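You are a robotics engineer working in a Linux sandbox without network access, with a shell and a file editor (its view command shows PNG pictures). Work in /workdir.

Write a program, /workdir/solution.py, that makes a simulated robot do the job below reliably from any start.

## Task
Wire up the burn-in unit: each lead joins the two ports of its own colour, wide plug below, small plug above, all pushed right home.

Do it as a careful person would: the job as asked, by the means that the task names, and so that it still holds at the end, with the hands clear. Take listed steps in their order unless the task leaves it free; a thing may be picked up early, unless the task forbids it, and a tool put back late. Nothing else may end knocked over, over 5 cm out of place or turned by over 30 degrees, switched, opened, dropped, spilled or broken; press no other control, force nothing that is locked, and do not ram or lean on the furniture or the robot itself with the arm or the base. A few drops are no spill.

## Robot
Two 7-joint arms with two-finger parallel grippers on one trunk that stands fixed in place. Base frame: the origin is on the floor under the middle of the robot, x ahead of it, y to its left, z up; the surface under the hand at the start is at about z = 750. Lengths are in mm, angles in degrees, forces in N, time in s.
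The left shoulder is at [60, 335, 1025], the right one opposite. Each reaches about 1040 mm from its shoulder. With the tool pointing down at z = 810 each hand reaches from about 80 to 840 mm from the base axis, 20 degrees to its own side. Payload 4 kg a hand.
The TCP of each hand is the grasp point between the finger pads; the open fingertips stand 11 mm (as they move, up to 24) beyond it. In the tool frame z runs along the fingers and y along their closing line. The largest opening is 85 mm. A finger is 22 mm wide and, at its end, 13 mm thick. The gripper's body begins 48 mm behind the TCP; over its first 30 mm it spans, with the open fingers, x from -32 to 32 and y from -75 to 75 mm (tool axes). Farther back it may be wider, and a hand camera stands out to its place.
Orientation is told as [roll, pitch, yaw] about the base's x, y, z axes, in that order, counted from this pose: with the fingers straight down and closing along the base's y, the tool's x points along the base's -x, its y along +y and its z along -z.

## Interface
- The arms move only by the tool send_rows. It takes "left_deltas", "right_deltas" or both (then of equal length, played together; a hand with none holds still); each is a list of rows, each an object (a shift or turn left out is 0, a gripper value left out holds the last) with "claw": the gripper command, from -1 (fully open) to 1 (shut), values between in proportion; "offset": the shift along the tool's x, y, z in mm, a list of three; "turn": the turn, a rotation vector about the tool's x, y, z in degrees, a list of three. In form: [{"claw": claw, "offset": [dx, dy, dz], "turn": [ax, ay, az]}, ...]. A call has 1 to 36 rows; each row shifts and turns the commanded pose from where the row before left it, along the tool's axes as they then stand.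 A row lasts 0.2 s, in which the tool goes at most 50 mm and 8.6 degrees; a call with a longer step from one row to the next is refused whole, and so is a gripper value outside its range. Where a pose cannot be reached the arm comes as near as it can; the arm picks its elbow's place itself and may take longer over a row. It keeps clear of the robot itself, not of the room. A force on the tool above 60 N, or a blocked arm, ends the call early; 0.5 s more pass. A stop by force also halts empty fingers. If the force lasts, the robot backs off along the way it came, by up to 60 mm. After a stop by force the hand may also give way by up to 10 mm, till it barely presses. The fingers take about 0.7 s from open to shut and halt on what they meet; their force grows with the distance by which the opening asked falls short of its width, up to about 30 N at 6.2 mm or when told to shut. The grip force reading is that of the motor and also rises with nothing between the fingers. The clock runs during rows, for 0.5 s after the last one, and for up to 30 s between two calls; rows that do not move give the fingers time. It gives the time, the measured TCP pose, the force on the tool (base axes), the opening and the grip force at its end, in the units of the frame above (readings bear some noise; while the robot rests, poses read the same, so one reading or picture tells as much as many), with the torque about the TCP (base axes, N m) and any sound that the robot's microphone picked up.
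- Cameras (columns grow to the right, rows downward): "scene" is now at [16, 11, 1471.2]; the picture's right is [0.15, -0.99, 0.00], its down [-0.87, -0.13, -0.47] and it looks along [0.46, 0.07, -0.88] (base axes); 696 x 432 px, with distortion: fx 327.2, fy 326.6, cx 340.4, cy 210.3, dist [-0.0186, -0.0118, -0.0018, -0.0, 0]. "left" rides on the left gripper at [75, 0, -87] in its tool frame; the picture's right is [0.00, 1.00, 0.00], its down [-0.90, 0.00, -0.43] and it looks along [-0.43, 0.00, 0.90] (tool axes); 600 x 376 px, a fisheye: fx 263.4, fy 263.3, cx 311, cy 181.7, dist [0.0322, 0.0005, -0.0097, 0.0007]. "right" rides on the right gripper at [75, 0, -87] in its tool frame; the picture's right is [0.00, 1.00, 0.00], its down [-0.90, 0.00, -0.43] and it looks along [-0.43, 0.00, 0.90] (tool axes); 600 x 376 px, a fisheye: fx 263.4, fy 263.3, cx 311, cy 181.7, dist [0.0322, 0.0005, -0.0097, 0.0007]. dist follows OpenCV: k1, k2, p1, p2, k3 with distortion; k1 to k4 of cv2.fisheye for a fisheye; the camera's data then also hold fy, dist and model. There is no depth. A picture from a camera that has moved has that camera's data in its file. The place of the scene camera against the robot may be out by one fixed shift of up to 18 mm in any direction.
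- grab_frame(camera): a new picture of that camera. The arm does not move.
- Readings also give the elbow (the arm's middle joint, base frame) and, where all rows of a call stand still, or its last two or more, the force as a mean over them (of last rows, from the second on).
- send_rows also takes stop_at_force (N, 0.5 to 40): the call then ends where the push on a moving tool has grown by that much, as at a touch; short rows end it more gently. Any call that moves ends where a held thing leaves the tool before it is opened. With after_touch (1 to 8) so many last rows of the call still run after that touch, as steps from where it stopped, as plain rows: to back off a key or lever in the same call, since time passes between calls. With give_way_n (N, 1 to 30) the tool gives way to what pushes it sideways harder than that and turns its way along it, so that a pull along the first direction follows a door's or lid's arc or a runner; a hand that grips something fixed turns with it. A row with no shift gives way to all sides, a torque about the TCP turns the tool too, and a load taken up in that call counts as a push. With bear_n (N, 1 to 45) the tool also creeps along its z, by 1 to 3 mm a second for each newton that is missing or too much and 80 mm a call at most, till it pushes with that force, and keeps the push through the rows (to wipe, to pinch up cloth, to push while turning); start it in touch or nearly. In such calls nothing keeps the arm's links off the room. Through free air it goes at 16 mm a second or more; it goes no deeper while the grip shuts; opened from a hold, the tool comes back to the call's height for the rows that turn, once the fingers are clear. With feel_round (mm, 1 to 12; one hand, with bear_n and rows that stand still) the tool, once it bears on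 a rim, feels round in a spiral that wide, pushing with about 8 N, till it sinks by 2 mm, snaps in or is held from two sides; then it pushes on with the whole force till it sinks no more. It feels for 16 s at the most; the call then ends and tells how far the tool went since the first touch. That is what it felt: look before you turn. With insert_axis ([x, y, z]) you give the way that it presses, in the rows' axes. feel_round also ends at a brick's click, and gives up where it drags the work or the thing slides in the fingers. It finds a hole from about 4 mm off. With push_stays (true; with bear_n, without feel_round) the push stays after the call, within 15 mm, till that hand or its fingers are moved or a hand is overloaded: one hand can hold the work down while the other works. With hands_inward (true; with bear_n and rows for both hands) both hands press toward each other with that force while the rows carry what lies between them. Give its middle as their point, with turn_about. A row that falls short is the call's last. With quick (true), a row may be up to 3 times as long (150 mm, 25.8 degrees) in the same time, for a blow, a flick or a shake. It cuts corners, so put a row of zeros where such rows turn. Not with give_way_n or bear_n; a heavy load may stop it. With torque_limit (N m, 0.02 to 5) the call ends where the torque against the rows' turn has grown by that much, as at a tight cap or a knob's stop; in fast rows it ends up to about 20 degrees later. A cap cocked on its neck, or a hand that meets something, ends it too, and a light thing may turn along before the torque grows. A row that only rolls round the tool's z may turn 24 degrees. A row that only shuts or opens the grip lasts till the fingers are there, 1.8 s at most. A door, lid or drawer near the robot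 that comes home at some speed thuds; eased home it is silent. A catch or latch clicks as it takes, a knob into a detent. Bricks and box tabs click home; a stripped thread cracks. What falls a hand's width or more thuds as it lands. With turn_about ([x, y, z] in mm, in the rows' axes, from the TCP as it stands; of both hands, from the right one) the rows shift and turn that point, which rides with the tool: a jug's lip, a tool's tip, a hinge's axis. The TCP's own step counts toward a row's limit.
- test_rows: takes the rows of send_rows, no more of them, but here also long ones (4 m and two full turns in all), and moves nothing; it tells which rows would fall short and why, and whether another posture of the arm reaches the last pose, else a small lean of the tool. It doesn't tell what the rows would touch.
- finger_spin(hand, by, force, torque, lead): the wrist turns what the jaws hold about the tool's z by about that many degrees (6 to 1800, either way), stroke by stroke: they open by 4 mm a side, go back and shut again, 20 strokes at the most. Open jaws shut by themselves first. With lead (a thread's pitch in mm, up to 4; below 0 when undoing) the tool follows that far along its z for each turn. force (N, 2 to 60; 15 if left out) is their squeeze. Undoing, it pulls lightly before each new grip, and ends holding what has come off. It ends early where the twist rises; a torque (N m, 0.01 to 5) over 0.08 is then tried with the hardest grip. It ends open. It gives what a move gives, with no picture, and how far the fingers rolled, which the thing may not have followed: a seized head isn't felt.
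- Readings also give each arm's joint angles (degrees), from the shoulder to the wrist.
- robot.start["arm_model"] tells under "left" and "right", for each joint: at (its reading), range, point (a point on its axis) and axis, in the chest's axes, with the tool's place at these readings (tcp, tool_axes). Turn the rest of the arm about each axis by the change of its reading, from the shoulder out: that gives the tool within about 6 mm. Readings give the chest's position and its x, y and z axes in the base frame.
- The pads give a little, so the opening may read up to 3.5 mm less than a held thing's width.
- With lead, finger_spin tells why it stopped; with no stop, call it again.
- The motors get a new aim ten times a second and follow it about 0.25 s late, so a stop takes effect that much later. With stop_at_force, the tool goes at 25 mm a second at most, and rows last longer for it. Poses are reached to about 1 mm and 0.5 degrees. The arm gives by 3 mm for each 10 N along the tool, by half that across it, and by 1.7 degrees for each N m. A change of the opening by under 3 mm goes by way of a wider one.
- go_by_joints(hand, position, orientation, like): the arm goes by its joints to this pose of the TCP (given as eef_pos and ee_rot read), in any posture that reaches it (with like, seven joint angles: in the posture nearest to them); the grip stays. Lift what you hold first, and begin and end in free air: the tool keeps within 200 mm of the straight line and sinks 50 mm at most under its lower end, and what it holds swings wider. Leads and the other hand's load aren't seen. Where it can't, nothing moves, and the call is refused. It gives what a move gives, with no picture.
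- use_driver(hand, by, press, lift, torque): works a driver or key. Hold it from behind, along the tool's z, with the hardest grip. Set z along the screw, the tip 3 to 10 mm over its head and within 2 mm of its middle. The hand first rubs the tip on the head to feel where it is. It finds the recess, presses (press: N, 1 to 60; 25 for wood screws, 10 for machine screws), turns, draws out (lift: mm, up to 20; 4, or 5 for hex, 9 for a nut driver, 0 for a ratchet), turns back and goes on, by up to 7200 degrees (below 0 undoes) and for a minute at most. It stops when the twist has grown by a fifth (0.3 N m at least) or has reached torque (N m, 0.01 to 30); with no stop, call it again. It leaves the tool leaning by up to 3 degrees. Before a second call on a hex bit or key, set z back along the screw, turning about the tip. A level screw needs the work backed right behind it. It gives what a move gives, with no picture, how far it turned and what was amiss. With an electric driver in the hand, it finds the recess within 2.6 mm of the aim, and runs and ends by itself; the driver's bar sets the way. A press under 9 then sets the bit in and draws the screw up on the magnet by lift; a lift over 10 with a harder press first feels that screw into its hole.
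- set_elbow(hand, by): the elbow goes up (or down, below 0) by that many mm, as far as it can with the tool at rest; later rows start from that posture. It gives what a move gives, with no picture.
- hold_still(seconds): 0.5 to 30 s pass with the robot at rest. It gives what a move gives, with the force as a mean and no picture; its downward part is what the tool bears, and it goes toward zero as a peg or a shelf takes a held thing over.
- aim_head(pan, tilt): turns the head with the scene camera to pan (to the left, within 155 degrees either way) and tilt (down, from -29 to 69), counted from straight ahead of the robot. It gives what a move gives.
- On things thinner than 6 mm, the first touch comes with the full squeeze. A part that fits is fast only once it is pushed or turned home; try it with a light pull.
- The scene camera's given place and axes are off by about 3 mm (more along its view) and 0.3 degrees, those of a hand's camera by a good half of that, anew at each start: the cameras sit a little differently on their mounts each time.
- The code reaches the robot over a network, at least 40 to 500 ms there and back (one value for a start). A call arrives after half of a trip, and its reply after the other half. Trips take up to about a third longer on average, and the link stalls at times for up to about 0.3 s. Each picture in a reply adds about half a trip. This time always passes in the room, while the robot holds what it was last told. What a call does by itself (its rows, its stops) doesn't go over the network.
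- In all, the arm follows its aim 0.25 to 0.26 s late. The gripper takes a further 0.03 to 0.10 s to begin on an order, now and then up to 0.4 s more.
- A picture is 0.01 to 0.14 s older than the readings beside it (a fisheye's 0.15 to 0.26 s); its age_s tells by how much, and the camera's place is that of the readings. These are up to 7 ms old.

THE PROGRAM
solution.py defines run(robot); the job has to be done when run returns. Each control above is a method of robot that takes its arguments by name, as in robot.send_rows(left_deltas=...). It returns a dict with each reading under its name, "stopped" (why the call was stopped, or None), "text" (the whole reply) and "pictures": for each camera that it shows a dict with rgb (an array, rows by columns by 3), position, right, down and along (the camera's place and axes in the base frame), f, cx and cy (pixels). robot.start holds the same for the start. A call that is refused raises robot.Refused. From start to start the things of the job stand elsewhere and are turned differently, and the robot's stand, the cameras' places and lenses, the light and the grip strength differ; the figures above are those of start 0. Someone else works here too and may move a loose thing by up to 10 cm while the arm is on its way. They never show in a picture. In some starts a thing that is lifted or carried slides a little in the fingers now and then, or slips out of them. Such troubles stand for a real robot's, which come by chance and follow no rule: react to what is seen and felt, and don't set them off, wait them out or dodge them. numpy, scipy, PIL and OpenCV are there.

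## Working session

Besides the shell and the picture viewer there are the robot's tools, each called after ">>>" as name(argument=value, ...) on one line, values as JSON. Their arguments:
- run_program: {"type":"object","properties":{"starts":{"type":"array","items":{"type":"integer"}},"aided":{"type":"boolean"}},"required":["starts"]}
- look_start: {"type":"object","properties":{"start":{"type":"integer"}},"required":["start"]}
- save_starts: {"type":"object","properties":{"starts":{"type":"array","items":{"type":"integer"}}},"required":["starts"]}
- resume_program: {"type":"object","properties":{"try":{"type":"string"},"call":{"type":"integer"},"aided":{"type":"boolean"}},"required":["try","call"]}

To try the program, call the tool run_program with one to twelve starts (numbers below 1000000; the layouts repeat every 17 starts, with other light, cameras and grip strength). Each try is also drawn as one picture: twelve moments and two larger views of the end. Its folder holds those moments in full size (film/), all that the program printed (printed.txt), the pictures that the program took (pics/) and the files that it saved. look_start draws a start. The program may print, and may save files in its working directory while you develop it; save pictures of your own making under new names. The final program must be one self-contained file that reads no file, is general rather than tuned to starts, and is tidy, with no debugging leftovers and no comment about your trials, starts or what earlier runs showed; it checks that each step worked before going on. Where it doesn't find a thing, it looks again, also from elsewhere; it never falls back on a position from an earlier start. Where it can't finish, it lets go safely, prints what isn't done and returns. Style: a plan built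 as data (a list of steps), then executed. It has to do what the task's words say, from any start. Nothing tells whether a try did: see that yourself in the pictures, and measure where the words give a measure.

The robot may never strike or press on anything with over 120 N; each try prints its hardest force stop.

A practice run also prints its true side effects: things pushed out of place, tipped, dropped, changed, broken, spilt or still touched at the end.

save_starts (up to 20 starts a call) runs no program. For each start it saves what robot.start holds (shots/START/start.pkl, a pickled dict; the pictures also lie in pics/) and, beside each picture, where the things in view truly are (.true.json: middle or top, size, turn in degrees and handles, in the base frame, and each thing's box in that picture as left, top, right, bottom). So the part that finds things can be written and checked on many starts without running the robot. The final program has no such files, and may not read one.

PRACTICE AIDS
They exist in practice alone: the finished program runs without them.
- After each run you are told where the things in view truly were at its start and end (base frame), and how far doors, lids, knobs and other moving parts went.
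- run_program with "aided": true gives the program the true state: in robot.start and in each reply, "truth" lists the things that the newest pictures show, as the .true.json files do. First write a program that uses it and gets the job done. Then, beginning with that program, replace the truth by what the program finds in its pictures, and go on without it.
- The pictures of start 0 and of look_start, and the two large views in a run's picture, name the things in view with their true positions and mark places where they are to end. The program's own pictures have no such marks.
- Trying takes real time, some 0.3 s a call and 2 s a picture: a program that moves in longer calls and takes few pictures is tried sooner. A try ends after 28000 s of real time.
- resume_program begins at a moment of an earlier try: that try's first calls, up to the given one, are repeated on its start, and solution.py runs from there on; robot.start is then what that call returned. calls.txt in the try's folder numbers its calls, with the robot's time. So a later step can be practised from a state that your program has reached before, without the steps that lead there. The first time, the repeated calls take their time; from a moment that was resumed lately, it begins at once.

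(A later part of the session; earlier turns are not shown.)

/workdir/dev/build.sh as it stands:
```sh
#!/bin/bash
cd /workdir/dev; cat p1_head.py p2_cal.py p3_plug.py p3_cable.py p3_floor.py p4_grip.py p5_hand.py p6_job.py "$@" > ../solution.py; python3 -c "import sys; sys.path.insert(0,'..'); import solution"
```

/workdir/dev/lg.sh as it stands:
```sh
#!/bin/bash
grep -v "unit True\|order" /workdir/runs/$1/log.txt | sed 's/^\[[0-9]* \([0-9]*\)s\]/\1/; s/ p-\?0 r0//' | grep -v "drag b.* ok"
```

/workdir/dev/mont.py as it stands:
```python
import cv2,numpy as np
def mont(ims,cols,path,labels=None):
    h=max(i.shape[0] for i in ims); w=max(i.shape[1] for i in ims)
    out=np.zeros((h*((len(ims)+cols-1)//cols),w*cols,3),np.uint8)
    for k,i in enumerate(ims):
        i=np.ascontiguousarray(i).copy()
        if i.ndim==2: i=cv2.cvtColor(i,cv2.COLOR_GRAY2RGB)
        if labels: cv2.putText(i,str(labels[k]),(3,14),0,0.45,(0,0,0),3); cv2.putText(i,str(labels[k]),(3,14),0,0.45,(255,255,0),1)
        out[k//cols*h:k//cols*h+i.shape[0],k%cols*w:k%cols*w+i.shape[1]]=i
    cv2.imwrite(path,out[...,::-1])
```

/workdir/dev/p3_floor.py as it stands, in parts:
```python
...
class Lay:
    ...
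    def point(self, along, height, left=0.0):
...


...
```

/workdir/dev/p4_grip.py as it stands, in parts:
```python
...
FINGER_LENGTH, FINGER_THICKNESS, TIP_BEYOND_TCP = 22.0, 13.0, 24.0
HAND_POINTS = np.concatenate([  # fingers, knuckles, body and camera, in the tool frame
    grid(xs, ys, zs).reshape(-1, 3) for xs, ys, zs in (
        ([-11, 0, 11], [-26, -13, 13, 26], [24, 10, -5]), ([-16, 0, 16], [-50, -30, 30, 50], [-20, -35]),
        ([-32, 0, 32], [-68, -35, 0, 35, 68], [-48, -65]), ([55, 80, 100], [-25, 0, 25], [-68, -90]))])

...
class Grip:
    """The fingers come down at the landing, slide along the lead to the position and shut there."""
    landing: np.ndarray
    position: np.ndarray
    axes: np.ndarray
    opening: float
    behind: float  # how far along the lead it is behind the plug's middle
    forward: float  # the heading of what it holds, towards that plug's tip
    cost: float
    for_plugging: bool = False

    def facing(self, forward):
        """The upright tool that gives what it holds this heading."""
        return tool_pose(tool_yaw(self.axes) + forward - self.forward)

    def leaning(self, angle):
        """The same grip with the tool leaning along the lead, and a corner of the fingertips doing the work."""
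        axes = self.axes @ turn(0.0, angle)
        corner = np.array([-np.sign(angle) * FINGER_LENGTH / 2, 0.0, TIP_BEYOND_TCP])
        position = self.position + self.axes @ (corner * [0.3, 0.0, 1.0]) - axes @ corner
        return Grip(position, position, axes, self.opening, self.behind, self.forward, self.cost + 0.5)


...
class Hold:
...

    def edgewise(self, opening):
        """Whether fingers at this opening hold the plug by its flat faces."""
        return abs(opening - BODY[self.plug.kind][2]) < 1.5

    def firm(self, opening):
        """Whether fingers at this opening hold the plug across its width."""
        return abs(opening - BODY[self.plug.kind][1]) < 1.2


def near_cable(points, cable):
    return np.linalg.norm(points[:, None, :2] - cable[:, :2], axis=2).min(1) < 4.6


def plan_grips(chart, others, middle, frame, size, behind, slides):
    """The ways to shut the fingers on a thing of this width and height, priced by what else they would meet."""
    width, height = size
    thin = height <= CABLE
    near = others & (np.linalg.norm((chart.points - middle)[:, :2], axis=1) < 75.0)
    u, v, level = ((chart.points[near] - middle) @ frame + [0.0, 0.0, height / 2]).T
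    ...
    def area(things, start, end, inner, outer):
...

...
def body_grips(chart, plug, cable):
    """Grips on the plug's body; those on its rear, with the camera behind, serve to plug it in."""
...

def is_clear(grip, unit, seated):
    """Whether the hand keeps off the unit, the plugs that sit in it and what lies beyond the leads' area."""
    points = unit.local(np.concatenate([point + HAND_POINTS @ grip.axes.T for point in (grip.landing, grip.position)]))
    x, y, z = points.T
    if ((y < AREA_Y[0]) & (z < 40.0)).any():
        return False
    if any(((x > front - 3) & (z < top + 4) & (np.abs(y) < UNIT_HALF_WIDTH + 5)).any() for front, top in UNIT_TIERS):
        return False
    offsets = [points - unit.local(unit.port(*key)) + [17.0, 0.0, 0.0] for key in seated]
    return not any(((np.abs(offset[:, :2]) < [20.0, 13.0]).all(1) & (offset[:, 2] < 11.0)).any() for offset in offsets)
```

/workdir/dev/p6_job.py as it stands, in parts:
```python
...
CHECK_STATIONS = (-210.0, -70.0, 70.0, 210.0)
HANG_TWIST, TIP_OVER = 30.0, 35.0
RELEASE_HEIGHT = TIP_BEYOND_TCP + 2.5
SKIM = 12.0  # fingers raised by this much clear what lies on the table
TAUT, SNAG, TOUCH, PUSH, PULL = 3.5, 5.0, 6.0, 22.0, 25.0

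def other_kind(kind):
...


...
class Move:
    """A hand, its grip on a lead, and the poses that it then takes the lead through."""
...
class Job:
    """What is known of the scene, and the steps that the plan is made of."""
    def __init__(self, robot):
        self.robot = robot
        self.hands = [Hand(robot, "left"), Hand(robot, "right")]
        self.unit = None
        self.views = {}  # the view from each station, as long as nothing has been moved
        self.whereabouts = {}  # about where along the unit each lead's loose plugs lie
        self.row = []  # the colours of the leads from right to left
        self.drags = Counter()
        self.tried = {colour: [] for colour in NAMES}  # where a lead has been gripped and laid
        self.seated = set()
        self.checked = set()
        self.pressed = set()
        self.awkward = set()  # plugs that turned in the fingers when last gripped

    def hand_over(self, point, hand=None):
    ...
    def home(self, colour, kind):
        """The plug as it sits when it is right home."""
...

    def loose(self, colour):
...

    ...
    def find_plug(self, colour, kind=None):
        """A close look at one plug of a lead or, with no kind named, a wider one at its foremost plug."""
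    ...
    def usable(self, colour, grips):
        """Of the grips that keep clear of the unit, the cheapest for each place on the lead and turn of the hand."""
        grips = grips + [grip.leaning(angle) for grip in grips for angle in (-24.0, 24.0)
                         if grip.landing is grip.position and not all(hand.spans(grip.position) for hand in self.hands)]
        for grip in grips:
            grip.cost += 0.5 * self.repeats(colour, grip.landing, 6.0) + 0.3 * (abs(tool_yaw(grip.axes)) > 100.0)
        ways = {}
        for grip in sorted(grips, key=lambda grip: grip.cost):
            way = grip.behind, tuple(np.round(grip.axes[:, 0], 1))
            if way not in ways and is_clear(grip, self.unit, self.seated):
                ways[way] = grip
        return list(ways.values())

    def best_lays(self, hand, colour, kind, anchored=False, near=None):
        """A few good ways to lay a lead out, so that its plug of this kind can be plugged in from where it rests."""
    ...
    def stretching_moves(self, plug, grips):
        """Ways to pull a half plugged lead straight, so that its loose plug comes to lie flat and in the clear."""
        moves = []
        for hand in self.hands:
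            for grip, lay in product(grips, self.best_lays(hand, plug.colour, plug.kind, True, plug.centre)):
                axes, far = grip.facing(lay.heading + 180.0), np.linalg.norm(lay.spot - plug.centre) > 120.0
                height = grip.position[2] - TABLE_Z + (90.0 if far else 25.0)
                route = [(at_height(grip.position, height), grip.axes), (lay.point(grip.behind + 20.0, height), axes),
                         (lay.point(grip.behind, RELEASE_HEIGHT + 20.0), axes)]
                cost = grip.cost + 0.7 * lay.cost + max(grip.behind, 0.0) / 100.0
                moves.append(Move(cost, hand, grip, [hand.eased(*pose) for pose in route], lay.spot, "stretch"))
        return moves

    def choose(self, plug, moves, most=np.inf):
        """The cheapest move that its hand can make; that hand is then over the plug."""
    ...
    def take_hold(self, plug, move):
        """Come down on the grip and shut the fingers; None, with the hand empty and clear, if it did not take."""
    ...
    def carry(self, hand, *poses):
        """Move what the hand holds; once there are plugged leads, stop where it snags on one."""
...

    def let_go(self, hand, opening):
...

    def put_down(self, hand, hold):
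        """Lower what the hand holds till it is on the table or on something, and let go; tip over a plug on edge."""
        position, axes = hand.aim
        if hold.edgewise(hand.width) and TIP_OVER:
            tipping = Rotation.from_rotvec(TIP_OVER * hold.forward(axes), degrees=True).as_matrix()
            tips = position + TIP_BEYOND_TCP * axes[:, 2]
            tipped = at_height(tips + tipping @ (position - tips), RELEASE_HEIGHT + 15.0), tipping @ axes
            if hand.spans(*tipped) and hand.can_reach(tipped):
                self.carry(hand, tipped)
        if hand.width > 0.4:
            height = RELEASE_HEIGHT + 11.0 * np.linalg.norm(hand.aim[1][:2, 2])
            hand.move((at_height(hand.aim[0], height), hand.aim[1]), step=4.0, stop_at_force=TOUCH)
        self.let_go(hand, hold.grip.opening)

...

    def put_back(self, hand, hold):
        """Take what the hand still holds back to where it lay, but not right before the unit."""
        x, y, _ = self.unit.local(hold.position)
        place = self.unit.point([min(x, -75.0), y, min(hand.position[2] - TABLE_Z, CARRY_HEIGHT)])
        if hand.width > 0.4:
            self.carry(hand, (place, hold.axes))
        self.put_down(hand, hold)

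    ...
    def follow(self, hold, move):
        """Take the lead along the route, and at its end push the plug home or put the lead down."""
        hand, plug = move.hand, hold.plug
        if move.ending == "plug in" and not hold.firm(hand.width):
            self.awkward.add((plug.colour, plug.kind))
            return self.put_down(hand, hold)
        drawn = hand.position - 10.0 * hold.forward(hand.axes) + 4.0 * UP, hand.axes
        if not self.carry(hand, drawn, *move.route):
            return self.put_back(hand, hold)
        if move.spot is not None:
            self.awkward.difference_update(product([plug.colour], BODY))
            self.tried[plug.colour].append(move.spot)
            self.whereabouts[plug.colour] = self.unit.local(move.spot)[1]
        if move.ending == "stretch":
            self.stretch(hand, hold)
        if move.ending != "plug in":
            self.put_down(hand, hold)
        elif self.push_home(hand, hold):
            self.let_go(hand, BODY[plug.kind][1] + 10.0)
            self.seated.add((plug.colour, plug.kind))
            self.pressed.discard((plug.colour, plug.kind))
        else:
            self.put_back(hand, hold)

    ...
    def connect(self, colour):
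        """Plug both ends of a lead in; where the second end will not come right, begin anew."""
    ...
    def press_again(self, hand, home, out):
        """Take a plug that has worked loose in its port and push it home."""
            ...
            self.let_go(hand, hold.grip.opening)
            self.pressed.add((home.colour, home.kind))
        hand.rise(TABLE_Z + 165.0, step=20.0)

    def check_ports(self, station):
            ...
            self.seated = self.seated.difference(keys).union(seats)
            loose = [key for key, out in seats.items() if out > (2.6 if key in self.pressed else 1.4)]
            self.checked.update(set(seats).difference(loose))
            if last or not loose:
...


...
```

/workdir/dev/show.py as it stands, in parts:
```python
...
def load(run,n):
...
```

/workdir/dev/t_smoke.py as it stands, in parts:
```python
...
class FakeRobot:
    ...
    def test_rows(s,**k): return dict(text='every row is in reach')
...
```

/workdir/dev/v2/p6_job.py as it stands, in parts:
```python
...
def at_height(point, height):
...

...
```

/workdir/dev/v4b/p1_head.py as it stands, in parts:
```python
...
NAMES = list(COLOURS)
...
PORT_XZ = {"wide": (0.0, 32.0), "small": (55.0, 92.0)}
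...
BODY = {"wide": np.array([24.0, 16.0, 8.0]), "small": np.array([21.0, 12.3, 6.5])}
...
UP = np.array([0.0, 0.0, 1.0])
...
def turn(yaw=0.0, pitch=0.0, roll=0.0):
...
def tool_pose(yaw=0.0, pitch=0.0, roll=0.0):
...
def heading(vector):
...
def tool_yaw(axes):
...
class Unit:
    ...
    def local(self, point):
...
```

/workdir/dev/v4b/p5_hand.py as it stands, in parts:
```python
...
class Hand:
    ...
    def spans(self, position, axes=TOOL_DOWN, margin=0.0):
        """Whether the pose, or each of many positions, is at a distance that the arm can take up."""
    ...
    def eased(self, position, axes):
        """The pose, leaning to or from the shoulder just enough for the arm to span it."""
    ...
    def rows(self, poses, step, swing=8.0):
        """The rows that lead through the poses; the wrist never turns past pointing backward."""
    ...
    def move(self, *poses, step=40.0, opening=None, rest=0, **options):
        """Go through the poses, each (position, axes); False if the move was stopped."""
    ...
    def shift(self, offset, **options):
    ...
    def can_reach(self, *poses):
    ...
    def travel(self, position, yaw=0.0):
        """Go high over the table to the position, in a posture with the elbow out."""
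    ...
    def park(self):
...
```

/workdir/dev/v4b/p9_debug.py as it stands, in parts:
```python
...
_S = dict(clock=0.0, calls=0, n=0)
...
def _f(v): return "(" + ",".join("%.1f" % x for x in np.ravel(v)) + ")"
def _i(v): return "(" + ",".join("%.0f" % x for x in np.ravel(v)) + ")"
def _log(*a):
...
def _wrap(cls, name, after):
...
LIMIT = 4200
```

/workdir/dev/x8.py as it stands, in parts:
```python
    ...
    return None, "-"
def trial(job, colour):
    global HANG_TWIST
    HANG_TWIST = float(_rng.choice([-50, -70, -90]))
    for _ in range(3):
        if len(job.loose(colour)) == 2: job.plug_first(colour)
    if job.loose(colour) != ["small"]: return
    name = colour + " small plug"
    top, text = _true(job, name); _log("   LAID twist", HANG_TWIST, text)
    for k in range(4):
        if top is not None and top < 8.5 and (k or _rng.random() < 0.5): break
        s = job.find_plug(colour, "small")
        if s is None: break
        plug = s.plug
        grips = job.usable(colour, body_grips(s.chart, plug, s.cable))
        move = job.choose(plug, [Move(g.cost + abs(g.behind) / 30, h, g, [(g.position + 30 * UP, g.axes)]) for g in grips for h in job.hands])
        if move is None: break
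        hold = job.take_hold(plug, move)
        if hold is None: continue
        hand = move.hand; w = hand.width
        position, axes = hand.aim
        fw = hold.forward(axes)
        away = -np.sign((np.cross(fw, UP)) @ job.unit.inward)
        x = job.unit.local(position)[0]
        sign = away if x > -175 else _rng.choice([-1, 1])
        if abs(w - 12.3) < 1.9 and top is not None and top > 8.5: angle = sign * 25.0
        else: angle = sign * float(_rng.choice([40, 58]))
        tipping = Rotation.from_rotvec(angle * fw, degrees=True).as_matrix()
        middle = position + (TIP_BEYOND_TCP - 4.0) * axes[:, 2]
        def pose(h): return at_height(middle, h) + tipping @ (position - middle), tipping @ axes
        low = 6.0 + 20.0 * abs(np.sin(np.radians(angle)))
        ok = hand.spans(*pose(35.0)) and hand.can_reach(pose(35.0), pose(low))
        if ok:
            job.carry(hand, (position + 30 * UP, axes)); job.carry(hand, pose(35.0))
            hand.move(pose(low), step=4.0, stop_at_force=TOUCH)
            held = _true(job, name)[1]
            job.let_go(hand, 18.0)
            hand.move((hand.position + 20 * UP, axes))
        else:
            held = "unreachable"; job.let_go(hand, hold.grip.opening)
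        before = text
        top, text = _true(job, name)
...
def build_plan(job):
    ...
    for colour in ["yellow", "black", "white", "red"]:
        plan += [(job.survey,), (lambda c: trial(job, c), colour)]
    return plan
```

```bash
cd /workdir; python3 - <<'E'
p='dev/p4_grip.py'; s=open(p).read()
s=s.replace('''HAND_POINTS = np.concatenate([  # fingers, knuckles, body and camera, in the tool frame''','''HAND_POINTS = np.concatenate([  # fingers, knuckles, body, camera and wrist, in the tool frame''')
s=s.replace('''([55, 80, 100], [-25, 0, 25], [-68, -90]))])''','''([55, 80, 100], [-25, 0, 25], [-68, -90]),
        ([-45, 45], [-55, 55], [-130, -190, -250, -310]))])''')
s=s.replace('''    def edgewise(self, opening):
        """Whether fingers at this opening hold the plug by its flat faces."""
        return abs(opening - BODY[self.plug.kind][2]) < 1.5

    def firm(self, opening):
        """Whether fingers at this opening hold the plug across its width."""
        return abs(opening - BODY[self.plug.kind][1]) < 1.2
''','''    def firm(self, opening):
        """Whether fingers at this opening hold the plug across its width."""
        return abs(opening - BODY[self.plug.kind][1]) < 1.2

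    def rolls(self, opening):
        """The turns about its length that would bring the plug nearer to lying flat, best first."""
        _, width, height = BODY[self.plug.kind]
        back = -1.0 if self.plug.roll > 0.0 else 1.0
        if opening < height - 1.0:
            return []
        if opening < width - 2.0 or abs(self.plug.roll) > 45.0:
            return [angle * sign for angle in (65.0, 52.0, 40.0) for sign in (back, -back)]
        return [] if self.firm(opening) and abs(self.plug.roll) < 15.0 else [30.0 * back, 20.0 * back]
''')
s=s.replace('''def is_clear(grip, unit, seated):
    """Whether the hand keeps off the unit, the plugs that sit in it and what lies beyond the leads' area."""
    points = unit.local(np.concatenate([point + HAND_POINTS @ grip.axes.T for point in (grip.landing, grip.position)]))
''','''def is_clear(positions, axes, unit, seated):
    """Whether the hand keeps off the unit, the plugs that sit in it and what lies beyond the leads' area."""
    points = unit.local(np.concatenate([position + HAND_POINTS @ axes.T for position in positions]))
''')
s=s.replace('''def near_cable(''','''def rolled(position, axes, angle):
    """The pose turned about the line along which the fingertips hold a lead."""
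    rolling = Rotation.from_rotvec(angle * turn(tool_yaw(axes))[:, 0], degrees=True).as_matrix()
    middle = position + (TIP_BEYOND_TCP - 5.0) * axes[:, 2]
    return middle + rolling @ (position - middle), rolling @ axes


def near_cable(''')
open(p,'w').write(s)

p='dev/p6_job.py'; s=open(p).read()
s=s.replace('HANG_TWIST, TIP_OVER = 30.0, 35.0','HANG_TWIST = 30.0')
s=s.replace('TAUT, SNAG, TOUCH, PUSH, PULL = 3.5,','TAUT, SNAG, TOUCH, PUSH, PULL = 3.0,')
s=s.replace('is_clear(grip, self.unit, self.seated)','is_clear([grip.landing, grip.position], grip.axes, self.unit, self.seated)')
a=s.index('    def put_down(self'); b=s.index('    def put_back(self')
s=s[:a]+'''    def put_down(self, hand):
        """Lower what the hand holds till it is on the table or on something, and let go."""
        position, axes = hand.aim
        opening = hand.width + 11.0
        if hand.width > 0.4:
            height = np.abs(axes[2]) @ [FINGER_LENGTH / 2, opening / 2 + FINGER_THICKNESS, TIP_BEYOND_TCP] + 2.5
            hand.move((at_height(position, height), axes), step=4.0, stop_at_force=TOUCH)
        self.let_go(hand, opening)

    def rolled_poses(self, hand, pose, angles):
        """Those of the rolls from a pose that keep the hand clear and within the arm's span."""
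        poses = [rolled(*pose, angle) for angle in angles]
        return [(at, axes) for at, axes in poses if hand.spans(at, axes) and is_clear([at], axes, self.unit, self.seated)]

    def stretch(self, hand, hold):
        """Pull the cable taut, far more gently than would draw out its other plug, and roll this one flat."""
        forward = hold.forward(hand.aim[1])
        self.strained.add((hold.plug.colour, other_kind(hold.plug.kind)))
        hand.shift(50.0 * forward, step=1.4, stop_at_force=TAUT)
        hand.shift(-4.0 * forward)
        sense = np.sign(forward @ -hand.aim[1][:, 0])
        poses = self.rolled_poses(hand, hand.aim, [sense * angle for angle in hold.rolls(hand.width)])
        pose = next(filter(hand.can_reach, poses), None)
        if pose is not None:
            self.carry(hand, pose)
        hand.shift(-6.0 * forward)

'''+s[b:]
s=s.replace('self.put_down(hand, hold)','self.put_down(hand)')
s=s.replace('''        self.pressed = set()
''','''        self.pressed = set()
        self.strained = set()  # plugs whose cable has been pulled at
''')
s=s.replace('''        moves = []
        for hand in self.hands:
            for grip, lay in product(grips, self.best_lays(hand, plug.colour, plug.kind, True, plug.centre)):''','''        moves, crooked = [], (plug.colour, plug.kind) in self.awkward or abs(plug.roll) > 15.0
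        for hand in self.hands:
            for grip, lay in product(grips, self.best_lays(hand, plug.colour, plug.kind, True, plug.centre)):''')
s=s.replace('''                cost = grip.cost + 0.7 * lay.cost + max(grip.behind, 0.0) / 100.0
''','''                cost = grip.cost + 0.7 * lay.cost + max(grip.behind, 0.0) / 100.0
                if crooked:
                    cost += 1.2 * (grip.behind > 10.0) + 0.8 * (not self.rolled_poses(hand, route[-1], (-55.0, 55.0)))
''')
s=s.replace('''        else:
            self.put_back(hand, hold)

    def make(''','''        else:
            self.awkward.update([(plug.colour, plug.kind)] * (hand.width > 0.4 and len(self.loose(plug.colour)) == 1))
            self.put_back(hand, hold)

    def make(''') if False else s
s=s.replace('''            self.pressed.add((home.colour, home.kind))
''','''            self.pressed.add((home.colour, home.kind))
            self.strained.discard((home.colour, home.kind))
''')
s=s.replace('''            loose = [key for key, out in seats.items() if out > (2.6 if key in self.pressed else 1.4)]''','''            loose = [key for key, out in seats.items()
                     if out > (2.6 if key in self.pressed else 0.4 if key in self.strained else 1.4)]''')
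open(p,'w').write(s)
E
cat > dev/mk9.py <<'E'
import pickle,glob,re
cases={}
for run,call in [('022_start60',223),('022_start68',240),('022_start64',193),('022_start75',779),('023_start73',193),('023_start60',198),('022_start72',436),('022_start65',473),('022_start65',579),('022_start75',876)]:
    fixes={}
    for f in sorted(glob.glob(f'runs/{run}/sv*.pkl')):
        p,fix,o,y=pickle.load(open(f,'rb')); fixes.setdefault(tuple(map(float,fix.round(4))),[]).append(p['position'][1])
    F=sorted(fixes,key=lambda k:-sum(fixes[k])/len(fixes[k]))
    d=pickle.load(open(f'runs/{run}/ex01.pkl','rb'))
    t=float(open(f'runs/{run}/calls.txt').read().splitlines()[call-1].split()[1])
    cases[t]=(run,call,[float(v) for v in o],float(y),d['unit'][2],F)
    print(run,call,t)
open('dev/x9c.py','w').write('\nCASES = '+repr(cases)+'\n')
E
python3 dev/mk9.py
cat > dev/x9.py <<'E'

# ---- aided experiment: recovery from a resumed moment
def _truths(job):
    T = job.robot.grab_frame(camera="scene").get("truth") or []
    if isinstance(T, dict): T = [t for v in T.values() if isinstance(v, list) for t in v]
    return {t["name"]: t for t in T if isinstance(t, dict) and "name" in t}
def _tell(job, tag):
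    t = _truths(job).get(_S["watch"])
    _log("      T", tag, t and "%s t%.0f z%.0f-%.0f" % (_i(job.unit.local(np.array(t["centre"]))[:2]), t.get("tilt", -1), t["foot_top_z"][0] - 750, t["foot_top_z"][1] - 750))
_wrap(Job, "stretch", lambda r, j, h, hold: (_log("    stretched at", _i(j.unit.local(h.position)), "w%.1f" % h.width, "lean %.0f" % np.degrees(np.arccos(-h.axes[2, 2]))), _tell(j, "held")))
_wrap(Job, "follow", lambda r, j, *a: _tell(j, "end"))
def _run(robot):
    global LIMIT
    now = robot.start["clock"]; LIMIT = now + 800
    run, call, origin, yaw, slots, fixes = CASES[min(CASES, key=lambda t: abs(t - now))]
    job = _S["job"] = Job(robot)
    job.unit = Unit(np.array(origin), yaw, slots)
    for hand, fix in zip(job.hands, fixes): hand.fix = np.array(fix)
    job.whereabouts = {c: 0.0 for c in NAMES}; job.row = list(NAMES)
    for hand in job.hands: hand.park()
    robot.aim_head(pan=0, tilt=58)
    T = _truths(job)
    for name, t in T.items():
        if name.endswith("plug") and abs(t["centre"][2] - 750 - PORT_XZ[name.split()[1]][1]) < 2: job.seated.add(tuple(name.split()[:2]))
    todo = [c for c in NAMES if job.loose(c) == ["small"] and T.get(c + " small plug", {}).get("foot_top_z", [0, 0])[1] > 760.5]
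    _log(run, call, job.seated, todo)
    for c in todo[:1]:
        _S["watch"] = c + " small plug"; _tell(job, "start")
        job.whereabouts[c] = job.unit.local(np.array(T[_S["watch"]]["centre"]))[1]
        job.connect(c)
    print(run, call, sorted(job.seated))
E
dev/build.sh p9_debug.py x9c.py x9.py && echo built
```

```text
022_start60 223 400.8
022_start68 240 435.8
022_start64 193 387.7
022_start75 779 1516.2
023_start73 193 423.7
023_start60 198 460.0
022_start72 436 907.7
022_start65 473 938.1
022_start65 579 1141.8
022_start75 876 1694.9
built
```

>>> resume_program(try="022_start60", call=223, aided=true)

```text
start 60: the program ran to its end; ended at 1021 s after 337 calls; force stops 0; side effects: none; picture: runs/024_start60/film.png
truly, at the start (base frame, mm): red test lead middle [429.0, 264.0, 752.0]; red wide plug middle [539.0, 289.0, 754.0], turned -87.0 degrees; red small plug middle [541.0, 249.0, 753.0], turned -87.0 degrees; black test lead middle [431.0, 187.0, 752.0]; black wide plug middle [542.0, 211.0, 754.0], turned -88.0 degrees; black small plug middle [543.0, 171.0, 753.0], turned -88.0 degrees; white test lead middle [403.0, 121.0, 752.0]; white wide plug middle [513.0, 93.0, 754.0], turned -114.0 degrees; white small plug middle [497.0, 57.0, 753.0], turned -114.0 degrees; orange test lead middle [377.0, -76.0, 753.0]; orange wide plug middle [478.0, -25.0, 754.0], turned -72.0 degrees; orange small plug middle [488.0, -55.0, 754.0], turned -72.0 degrees; yellow test lead middle [437.0, -109.0, 753.0]; yellow wide plug middle [548.0, -93.0, 754.0], turned -91.0 degrees; yellow small plug middle [548.0, -133.0, 753.0], turned -91.0 degrees; purple test lead middle [445.0, -189.0, 752.0]
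truly, at the end (base frame, mm): red test lead middle [318.0, 256.0, 751.0]; red wide plug middle [428.0, 265.0, 754.0], turned -102.0 degrees; red small plug middle [429.0, 232.0, 753.0], turned -86.0 degrees; black test lead middle [365.0, 179.0, 752.0]; black wide plug middle [480.0, 204.0, 754.0], turned -84.0 degrees; black small plug middle [472.0, 165.0, 753.0], turned -82.0 degrees; white test lead middle [331.0, 80.0, 752.0]; white wide plug middle [436.0, 102.0, 754.0], turned -91.0 degrees; white small plug middle [450.0, 66.0, 753.0], turned -90.0 degrees; orange test lead middle [460.0, -72.0, 759.0]; orange wide plug middle [514.0, 12.0, 754.0], turned 167.0 degrees; orange small plug middle [537.0, 4.0, 755.0], turned 126.0 degrees; yellow test lead middle [525.0, 67.0, 789.0]; yellow wide plug middle [582.0, -25.0, 782.0], turned -90.0 degrees; yellow small plug middle [638.0, 115.0, 842.0], turned -90.0 degrees; purple test lead middle [365.0, -184.0, 752.0]
022_start60 223 [('yellow', 'small'), ('yellow', 'wide')]
```

>>> resume_program(try="022_start68", call=240, aided=true)

```text
start 68: the program ran to its end; ended at 1231 s after 362 calls; force stops 0; side effects: burn yellow c is still touched; picture: runs/025_start68/film.png
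truly, at the start (base frame, mm): red test lead middle [240.0, 340.0, 752.0]; red wide plug middle [352.0, 356.0, 754.0], turned -92.0 degrees; red small plug middle [351.0, 316.0, 753.0], turned -92.0 degrees; black test lead middle [335.0, 345.0, 754.0]; black wide plug middle [447.0, 325.0, 754.0], turned -113.0 degrees; black small plug middle [431.0, 289.0, 753.0], turned -113.0 degrees; white test lead middle [331.0, 196.0, 752.0]; white wide plug middle [435.0, 229.0, 754.0], turned -75.0 degrees; white small plug middle [446.0, 190.0, 753.0], turned -75.0 degrees; orange test lead middle [284.0, 146.0, 752.0]; orange wide plug middle [395.0, 168.0, 754.0], turned -89.0 degrees; orange small plug middle [396.0, 128.0, 753.0], turned -89.0 degrees; yellow test lead middle [296.0, 58.0, 752.0]; yellow wide plug middle [404.0, 94.0, 754.0], turned -82.0 degrees; yellow small plug middle [410.0, 54.0, 753.0], turned -82.0 degrees; purple test lead middle [256.0, -46.0, 752.0]
truly, at the end (base frame, mm): red test lead middle [227.0, 342.0, 751.0]; red wide plug middle [347.0, 357.0, 754.0], turned -87.0 degrees; red small plug middle [327.0, 334.0, 753.0], turned -77.0 degrees; black test lead middle [235.0, 388.0, 754.0]; black wide plug middle [332.0, 392.0, 754.0], turned -113.0 degrees; black small plug middle [349.0, 325.0, 756.0], turned -119.0 degrees; white test lead middle [279.0, 255.0, 752.0]; white wide plug middle [400.0, 230.0, 754.0], turned -100.0 degrees; white small plug middle [361.0, 208.0, 753.0], turned -83.0 degrees; orange test lead middle [221.0, 147.0, 751.0]; orange wide plug middle [339.0, 164.0, 754.0], turned -89.0 degrees; orange small plug middle [326.0, 129.0, 753.0], turned -89.0 degrees; yellow test lead middle [415.0, -33.0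, 768.0]; yellow wide plug middle [482.0, 125.0, 782.0], turned -90.0 degrees; yellow small plug middle [390.0, -229.0, 779.0], turned -11.0 degrees; purple test lead middle [219.0, -31.0, 751.0]
time limit; seated 1
```

```bash
cd /workdir; dev/lg.sh 024_start60 | cut -c1-170;  dev/lg.sh 025_start68 | cut -c1-170
```

```text
407 022_start60 223 {('yellow', 'wide')} ['yellow']
407       T start (-113,298) t85 z-1-15
419 ex1 yel s (-114,295,9) y72 p7 r79 NO MOVE 0 1.7
461 ex1 yel s (-114,295,9) y72 p7 r79 | l STRETCH b-14 z2 c1.3 >(-105,345) h100 C2.6 ok w6.9
478     stretched at (-98,401,38) w6.9 lean 52
478       T held (-113,388) t91 z18-32
483       T end (-132,350) t90 z0-13
495 ex2 yel s (-133,347,7) y78 p4 r-88 NO MOVE 0 1.7
537 ex2 yel s (-133,347,7) y78 p4 r-88 | l STRETCH b-14 sl12 c0.6 >(-105,345) h100 C2.2 ok w7.0
553     stretched at (-99,402,39) w7.0 lean 52
553       T held (-112,388) t90 z21-34
558       T end (-135,345) t90 z0-13
570 ex3 yel s (-136,342,7) y74 p3 r-88 NO MOVE 0 1.7
612 ex3 yel s (-136,342,7) y74 p3 r-88 | l STRETCH b-14 sl24 c0.8 >(-105,345) h100 C2.6 ok w6.8
629     stretched at (-100,402,39) w6.8 lean 52
629       T held (-112,388) t90 z21-34
634       T end (-132,344) t90 z0-13
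645 ex4 yel s (-134,341,8) y75 p4 r90 NO MOVE 0 1.7
686 ex4 yel s (-134,341,8) y75 p4 r90 | l STRETCH b-8 sl18 c0.6 >(-105,345) h100 C2.9 ok w6.8
702     stretched at (-100,395,38) w6.8 lean 52
702       T held (-114,388) t90 z20-33
707       T end (-138,348) t90 z0-13
718 ex5 yel s (-139,345,7) y80 p3 r-90 NO MOVE 0 1.7
760 ex5 yel s (-139,345,7) y80 p3 r-90 | l STRETCH b-8 sl18 c0.5 >(-210,285) h130 C2.9 ok w6.8
779     stretched at (-230,333,38) w6.8 lean 65
779       T held (-239,320) t90 z24-36
785       T end (-252,310) t94 z3-18
799 ex6 yel s (-250,307,12) y122 p0 r86 NO MOVE 0 1.7
842 ex6 yel s (-250,307,12) y122 p0 r86 | r STRETCH b4 sl-18 z7 c0.7 >(-225,285) h130 C2.9 ok w6.7
862     stretched at (-262,302,35) w6.7 lean 65
862       T held (-253,320) t92 z20-32
867       T end (-234,323) t90 z0-13
912     ! l ['heard: pop']  (-40,35,52) (-0,0,-0)
948       T end (-236,-15) t90 z0-7
948     UNPLUG yellow wide True back in w16.0
991 ex7 yel s (-235,-11,3) y-107 | l plug b4 c0.6 ok w12.4
1020       T end (48,174) t91 z88-96
438 022_start68 240 {('yellow', 'wide')} ['yellow']
438       T start (-146,-208) t85 z-1-14
463 ex1 yel s (-145,-205,8) y-101 p8 r-19 NO MOVE 12 1.7
512 ex1 yel s (-145,-205,8) y-101 p8 r-19 | l STRETCH b-8 z2 c0.0 >(-105,-270) h-100 C0.2 ok w14.0
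531     stretched at (-122,-316,44) w14.0 lean 30
531       T held (-111,-312) t92 z23-31
537       T end (-102,-302) t84 z-1-16
571 ex2 yel s (-98,-299,9) y-105 p8 r-69 NO MOVE 0 1.7
625 ex2 yel s (-98,-299,9) y-105 p8 r-69 | l STRETCH b-14 z2 c1.1 >(-90,-270) h-100 C1.4 ok w6.9
644     stretched at (-111,-322,42) w6.9 lean 38
644       T held (-97,-314) t93 z19-34
649       T end (-58,-297) t86 z0-14
681 ex3 yel s (-57,-294,8) y-100 p7 r-89 NO MOVE 0 1.7
737 ex3 yel s (-57,-294,8) y-100 p7 r-89 | l STRETCH b-14 z2 c1.8 >(-75,-270) h-100 C2.3 ok w6.8
756     stretched at (-101,-320,36) w6.8 lean 65
756       T held (-81,-314) t92 z21-33
762       T end (-39,-298) t86 z0-14
796 ex4 yel s (-37,-294,8) y-96 p8 r-89 NO MOVE 0 1.7
838 ex4 yel s (-37,-294,8) y-96 p8 r-89 | r STRETCH b-14 z2 c1.7 >(-135,-270) h-110 C2.4 ok w6.6
858     stretched at (-137,-327,36) w6.6 lean 65
858       T held (-152,-310) t92 z21-34
864       T end (-153,-296) t90 z0-13
904 ex5 yel s (-151,-293,7) y-117 p4 r9 | l plug b4 c0.6 ok w14.1
909       T end (-152,-296) t90 z0-13
938 ex6 yel s (-150,-293,7) y-117 p4 r8 NO MOVE 0 1.7
980 ex6 yel s (-150,-293,7) y-117 p4 r8 | r STRETCH b-8 c0.1 >(-120,-270) h-110 C1.1 ok w13.9
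998     stretched at (-128,-319,44) w13.9 lean 30
998       T held (-135,-311) t90 z25-33
1004       T end (-127,-299) t90 z0-11
1048     ! l ['heard: pop']  (-42,35,52) (-0,0,-0)
1084       T end (-100,-204) t90 z0-12
1084     UNPLUG yellow wide True back in w15.9
1127 ex7 yel s (-100,-201,8) y-86 p2 r-21 | l plug b4 c0.0 ok w13.7
1132       T end (-99,-204) t90 z0-13
1163 ex8 yel s (-99,-201,7) y-86 p7 r-3 NO MOVE 0 1.7
1215 ex8 yel s (-99,-201,7) y-86 p7 r-3 | l STRETCH b4 sl-12 c0.4 >(-90,-270) h-100 C1.4 ok w13.8
```

```bash
cd /workdir; cat runs/024_start60/surveys.txt runs/025_start68/surveys.txt; cat dev/t_sv.py | head -30; python3 dev/t_sv.py 024_start60:0 024_start60:1 024_start60:5 025_start68:0 025_start68:1 025_start68:3
```

```text
441 9 17 21 23 25 27
516 54 62 66 68 70 72
590 99 107 111 113 115 117
666 145 153 157 159 161 163
739 188 196 200 202 204 206
821 231 239 243 245 247 249
897 275 277 279 281 285 287
490 21 23 25 27 9 31
600 68 70 72 74 56 78
712 118 120 122 124 128 106
824 165 167 169 171 153 175
967 233 235 237 239 243 221
1032 265 267 271 273 275 277
1189 337 339 341 343 325 347
import sys,glob,pickle; sys.path.insert(0,'.'); sys.path.insert(0,'dev')
import numpy as np, cv2
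from solution import *
from mont import mont
def mos(files,xs=(30,-310),ys=(410,-420),step=1.3,h=3):
    loc=grid(np.arange(xs[0],xs[1],-step),np.arange(ys[0],ys[1],-step),[h])[:,:,0]
    best=np.full(loc.shape[:2],1e9); out=np.zeros(loc.shape,np.float32)
    for f in files:
        p,fix,o,yaw=pickle.load(open(f,'rb')); v=View(p,fix); U=Unit(o,yaw); P=U.point(loc)
        d=np.abs(P[...,1]-v.centre[1])+1e4*(v.sample(v.open_sight,P)<0.9)
        m=d<best; best[m]=d[m]; out[m]=v.sample(v.balanced,P)[m]
    return out.clip(0,255).astype(np.uint8)
def survey(run,k):
    L=[l.split() for l in open(f'runs/{run}/surveys.txt')]
    l=min(L,key=lambda l:abs(float(l[0])-float(k[1:]))) if k[0]=='t' else L[int(k)]
    return l[0],[f'runs/{run}/sv{int(n):04d}_0.pkl' for n in l[1:]]
if __name__=='__main__':
    ims=[];labs=[]
    for a in sys.argv[1:]:
        a,*ks=a.split(':')
        for k in ks or ['-1']:
            t,F=survey(a,k); ims.append(mos(F)); labs.append(f'{a} {t}s')
    mont(ims,2,'v/b.png',labs)
```

View /workdir/v/b.png

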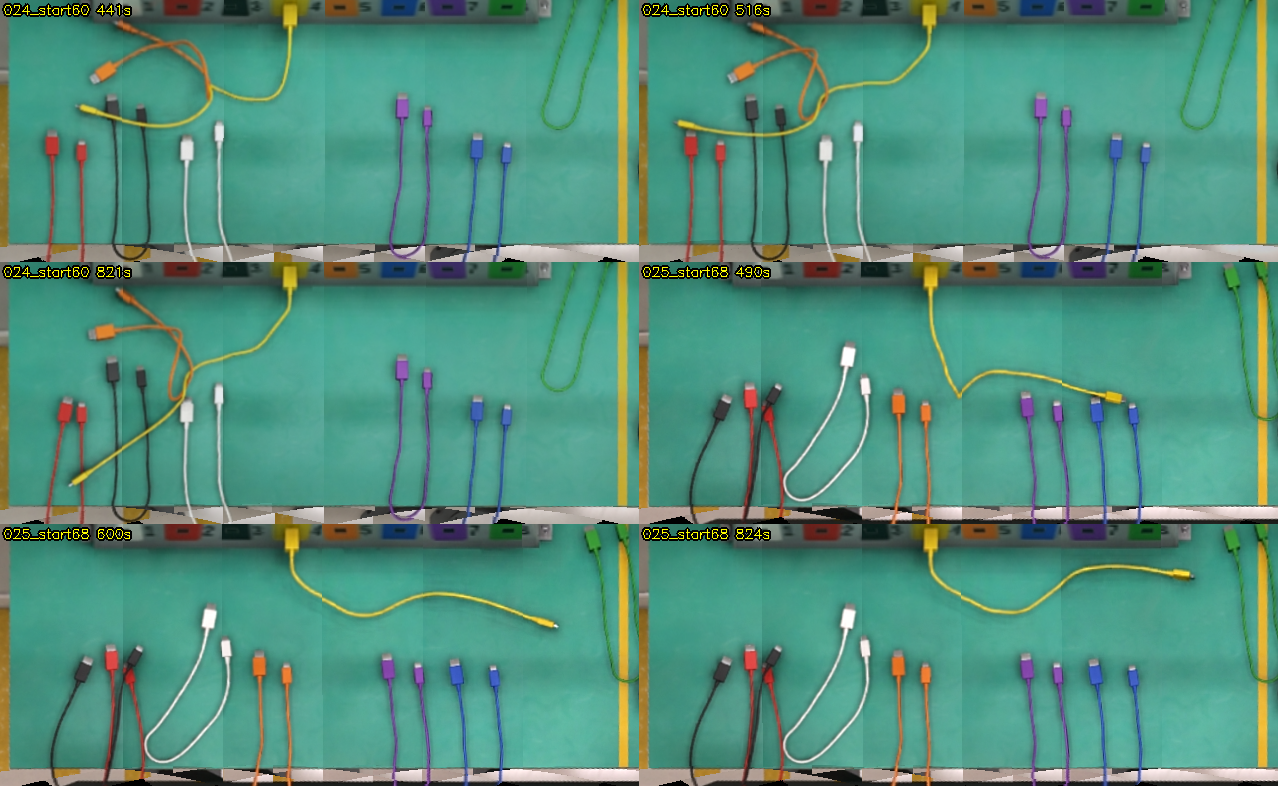

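```bash
cd /workdir; python3 - <<'E'
s=open('dev/x9.py').read()
s=s.replace('job.connect(c)','trial(job, c)').replace('now + 800','now + 330')
s+='''
def trial(job, colour):
    for k in range(3):
        s = job.find_plug(colour, "small")
        plug = s.plug
        grips = job.usable(colour, body_grips(s.chart, plug, s.cable))
        move = job.choose(plug, [Move(g.cost + abs(g.behind) / 30, h, g, [(at_height(g.position, 300), g.axes)]) for g in grips for h in job.hands])
        hold = job.take_hold(plug, move)
        if hold is None: continue
        hand = move.hand
        if hold.firm(hand.width): _log("FIRM"); job.put_down(hand); break
        anchor = job.home(colour, "wide").point([-40.0, 0, 0])
        way = (plug.centre - anchor) * [1, 1, 0]; way /= np.linalg.norm(way)
        axes = hold.grip.facing(heading(way))
        job.carry(hand, (hold.position + 40 * UP, hold.axes), hand.eased(at_height(anchor + 50 * way, 340), axes))
        hand.shift(80 * UP, step=1.5, stop_at_force=TAUT)
        _log("    top", _i(job.unit.local(hand.position)), hand.width)
        cv2.imwrite("top%d.png" % k, job.robot.grab_frame(camera="scene")["pictures"]["scene"]["rgb"][..., ::-1])
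        hand.shift(-30 * UP)
        goal = at_height(anchor + 220 * way, 90), axes
        sense = np.sign(way @ -axes[:, 0])
        poses = job.rolled_poses(hand, (at_height(goal[0], 40), axes), [sense * a for a in hold.rolls(hand.width)])
        job.carry(hand, (at_height(anchor + 170 * way, 200), axes))
        pose = next(filter(hand.can_reach, poses), goal)
        job.carry(hand, (at_height(anchor + 190 * way, 160), pose[1]), pose)
        _log("    lean %.0f" % np.degrees(np.arccos(-hand.axes[2, 2]))); _tell(job, "held")
        job.put_down(hand); _tell(job, "end")
    # reach test for a hand-over
    L, R = job.hands
    for hand in job.hands: hand.park()
    P = job.unit.point([-150.0, -job.unit.origin[1], 150.0])
    def pose(u, roll, yaw):
        axes = turn(0, 0, roll) @ tool_pose(yaw)
        return P + [u, 0, 0] - 19.0 * axes[:, 2], axes
    a, b = pose(17.0, -45.0, 180.0), pose(-12.0, 45.0, 0.0)
    L.travel(P + [0, 200, 80]); R.travel(P + [0, -250, 80])
    _log("A", L.can_reach(a), L.move(a, opening=6.5), _f(L.position - a[0]), L.stopped)
    far = b[0] - 80 * b[1][:, 2], b[1]
    _log("B far", R.can_reach(far), R.move(far, opening=22.0), _f(R.position - far[0]), R.stopped)
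    _log(job.robot.test_rows(right_deltas=R.rows([b], 10.0))["text"])
    _log("B", R.move(b, step=5.0, stop_at_force=5.0), _f(R.position - b[0]), R.stopped, _f(L.position - a[0]))
    for cam in ("scene", "left", "right"): cv2.imwrite("ho_%s.png" % cam, job.robot.grab_frame(camera=cam)["pictures"][cam]["rgb"][..., ::-1])
'''
open('dev/x10.py','w').write(s)
E
dev/build.sh p9_debug.py x9c.py x10.py && echo built
```

```text
built
```

>>> resume_program(try="022_start68", call=240, aided=true)

```text
start 68: the program ran to its end; ended at 615 s after 76 calls; force stops 0; side effects: none; picture: runs/026_start68/film.png
truly, at the start (base frame, mm): red test lead middle [240.0, 340.0, 752.0]; red wide plug middle [352.0, 356.0, 754.0], turned -92.0 degrees; red small plug middle [351.0, 316.0, 753.0], turned -92.0 degrees; black test lead middle [335.0, 345.0, 754.0]; black wide plug middle [447.0, 325.0, 754.0], turned -113.0 degrees; black small plug middle [431.0, 289.0, 753.0], turned -113.0 degrees; white test lead middle [331.0, 196.0, 752.0]; white wide plug middle [435.0, 229.0, 754.0], turned -75.0 degrees; white small plug middle [446.0, 190.0, 753.0], turned -75.0 degrees; orange test lead middle [284.0, 146.0, 752.0]; orange wide plug middle [395.0, 168.0, 754.0], turned -89.0 degrees; orange small plug middle [396.0, 128.0, 753.0], turned -89.0 degrees; yellow test lead middle [296.0, 58.0, 752.0]; yellow wide plug middle [404.0, 94.0, 754.0], turned -82.0 degrees; yellow small plug middle [410.0, 54.0, 753.0], turned -82.0 degrees; purple test lead middle [256.0, -46.0, 752.0]
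truly, at the end (base frame, mm): red test lead middle [227.0, 342.0, 751.0]; red wide plug middle [347.0, 357.0, 754.0], turned -87.0 degrees; red small plug middle [327.0, 334.0, 753.0], turned -77.0 degrees; black test lead middle [235.0, 388.0, 754.0]; black wide plug middle [332.0, 392.0, 754.0], turned -113.0 degrees; black small plug middle [349.0, 325.0, 756.0], turned -119.0 degrees; white test lead middle [279.0, 255.0, 752.0]; white wide plug middle [400.0, 230.0, 754.0], turned -100.0 degrees; white small plug middle [361.0, 208.0, 753.0], turned -83.0 degrees; orange test lead middle [221.0, 147.0, 751.0]; orange wide plug middle [339.0, 164.0, 754.0], turned -89.0 degrees; orange small plug middle [326.0, 129.0, 753.0], turned -89.0 degrees; yellow test lead middle [406.0, 18.0, 782.0]; yellow wide plug middle [481.0, 125.0, 783.0], turned -90.0 degrees; yellow small plug middle [358.0, -91.0, 761.0], turned -39.0 degrees; purple test lead middle [219.0, -31.0, 751.0]
022_start68 240 [('yellow', 'wide')]
```

```bash
cd /workdir; dev/lg.sh 026_start68 | cut -c1-300; ls runs/026_start68
```

```text
438 022_start68 240 {('yellow', 'wide')} ['yellow']
438       T start (-146,-208) t85 z-1-14
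476 ex1 yel s (-145,-205,8) y-101 p7 r-18 | l plug b-8 z2 c0.0 ok w14.1
507     ! l []    (-68,-12,418) (-0,-0,-4)
507     top (-68,-12,418) 14.1
527     lean 30
527       T held (-129,-168) t92 z15-23
532       T end (-131,-180) t44 z-2-24
580 ex2 yel s (-130,-178,15) y-125 p43 r5 | l plug b4 z11 c0.0 ok w12.8
580 FIRM
582     ! l []    (-135,-186,35) (-0,0,-0)
607 A True True (0.2,0.0,-0.1) None
609 B far True True (1.7,0.1,1.5) None
609 every row is in reach
614 B True (-0.2,-0.3,0.6) None (0.2,0.0,-0.1)
calls.txt
ex01.pkl
ex02.pkl
film
film.png
ho_left.png
ho_right.png
ho_scene.png
log.txt
moves.txt
pics
printed.txt
solution.py
sv0009_0.pkl
sv0045_0.pkl
top0.png
```

```bash
cd /workdir; python3 -c "
import sys; sys.path.insert(0,'dev'); import cv2; from mont import mont
d='runs/026_start68/'
ims=[cv2.resize(cv2.imread(d+n+'.png')[...,::-1],(696,432)) for n in ('top0','ho_scene','ho_left','ho_right')]
mont(ims,2,'v/a.png',['top','scene','left','right'])"
```

```text
(no output)
```

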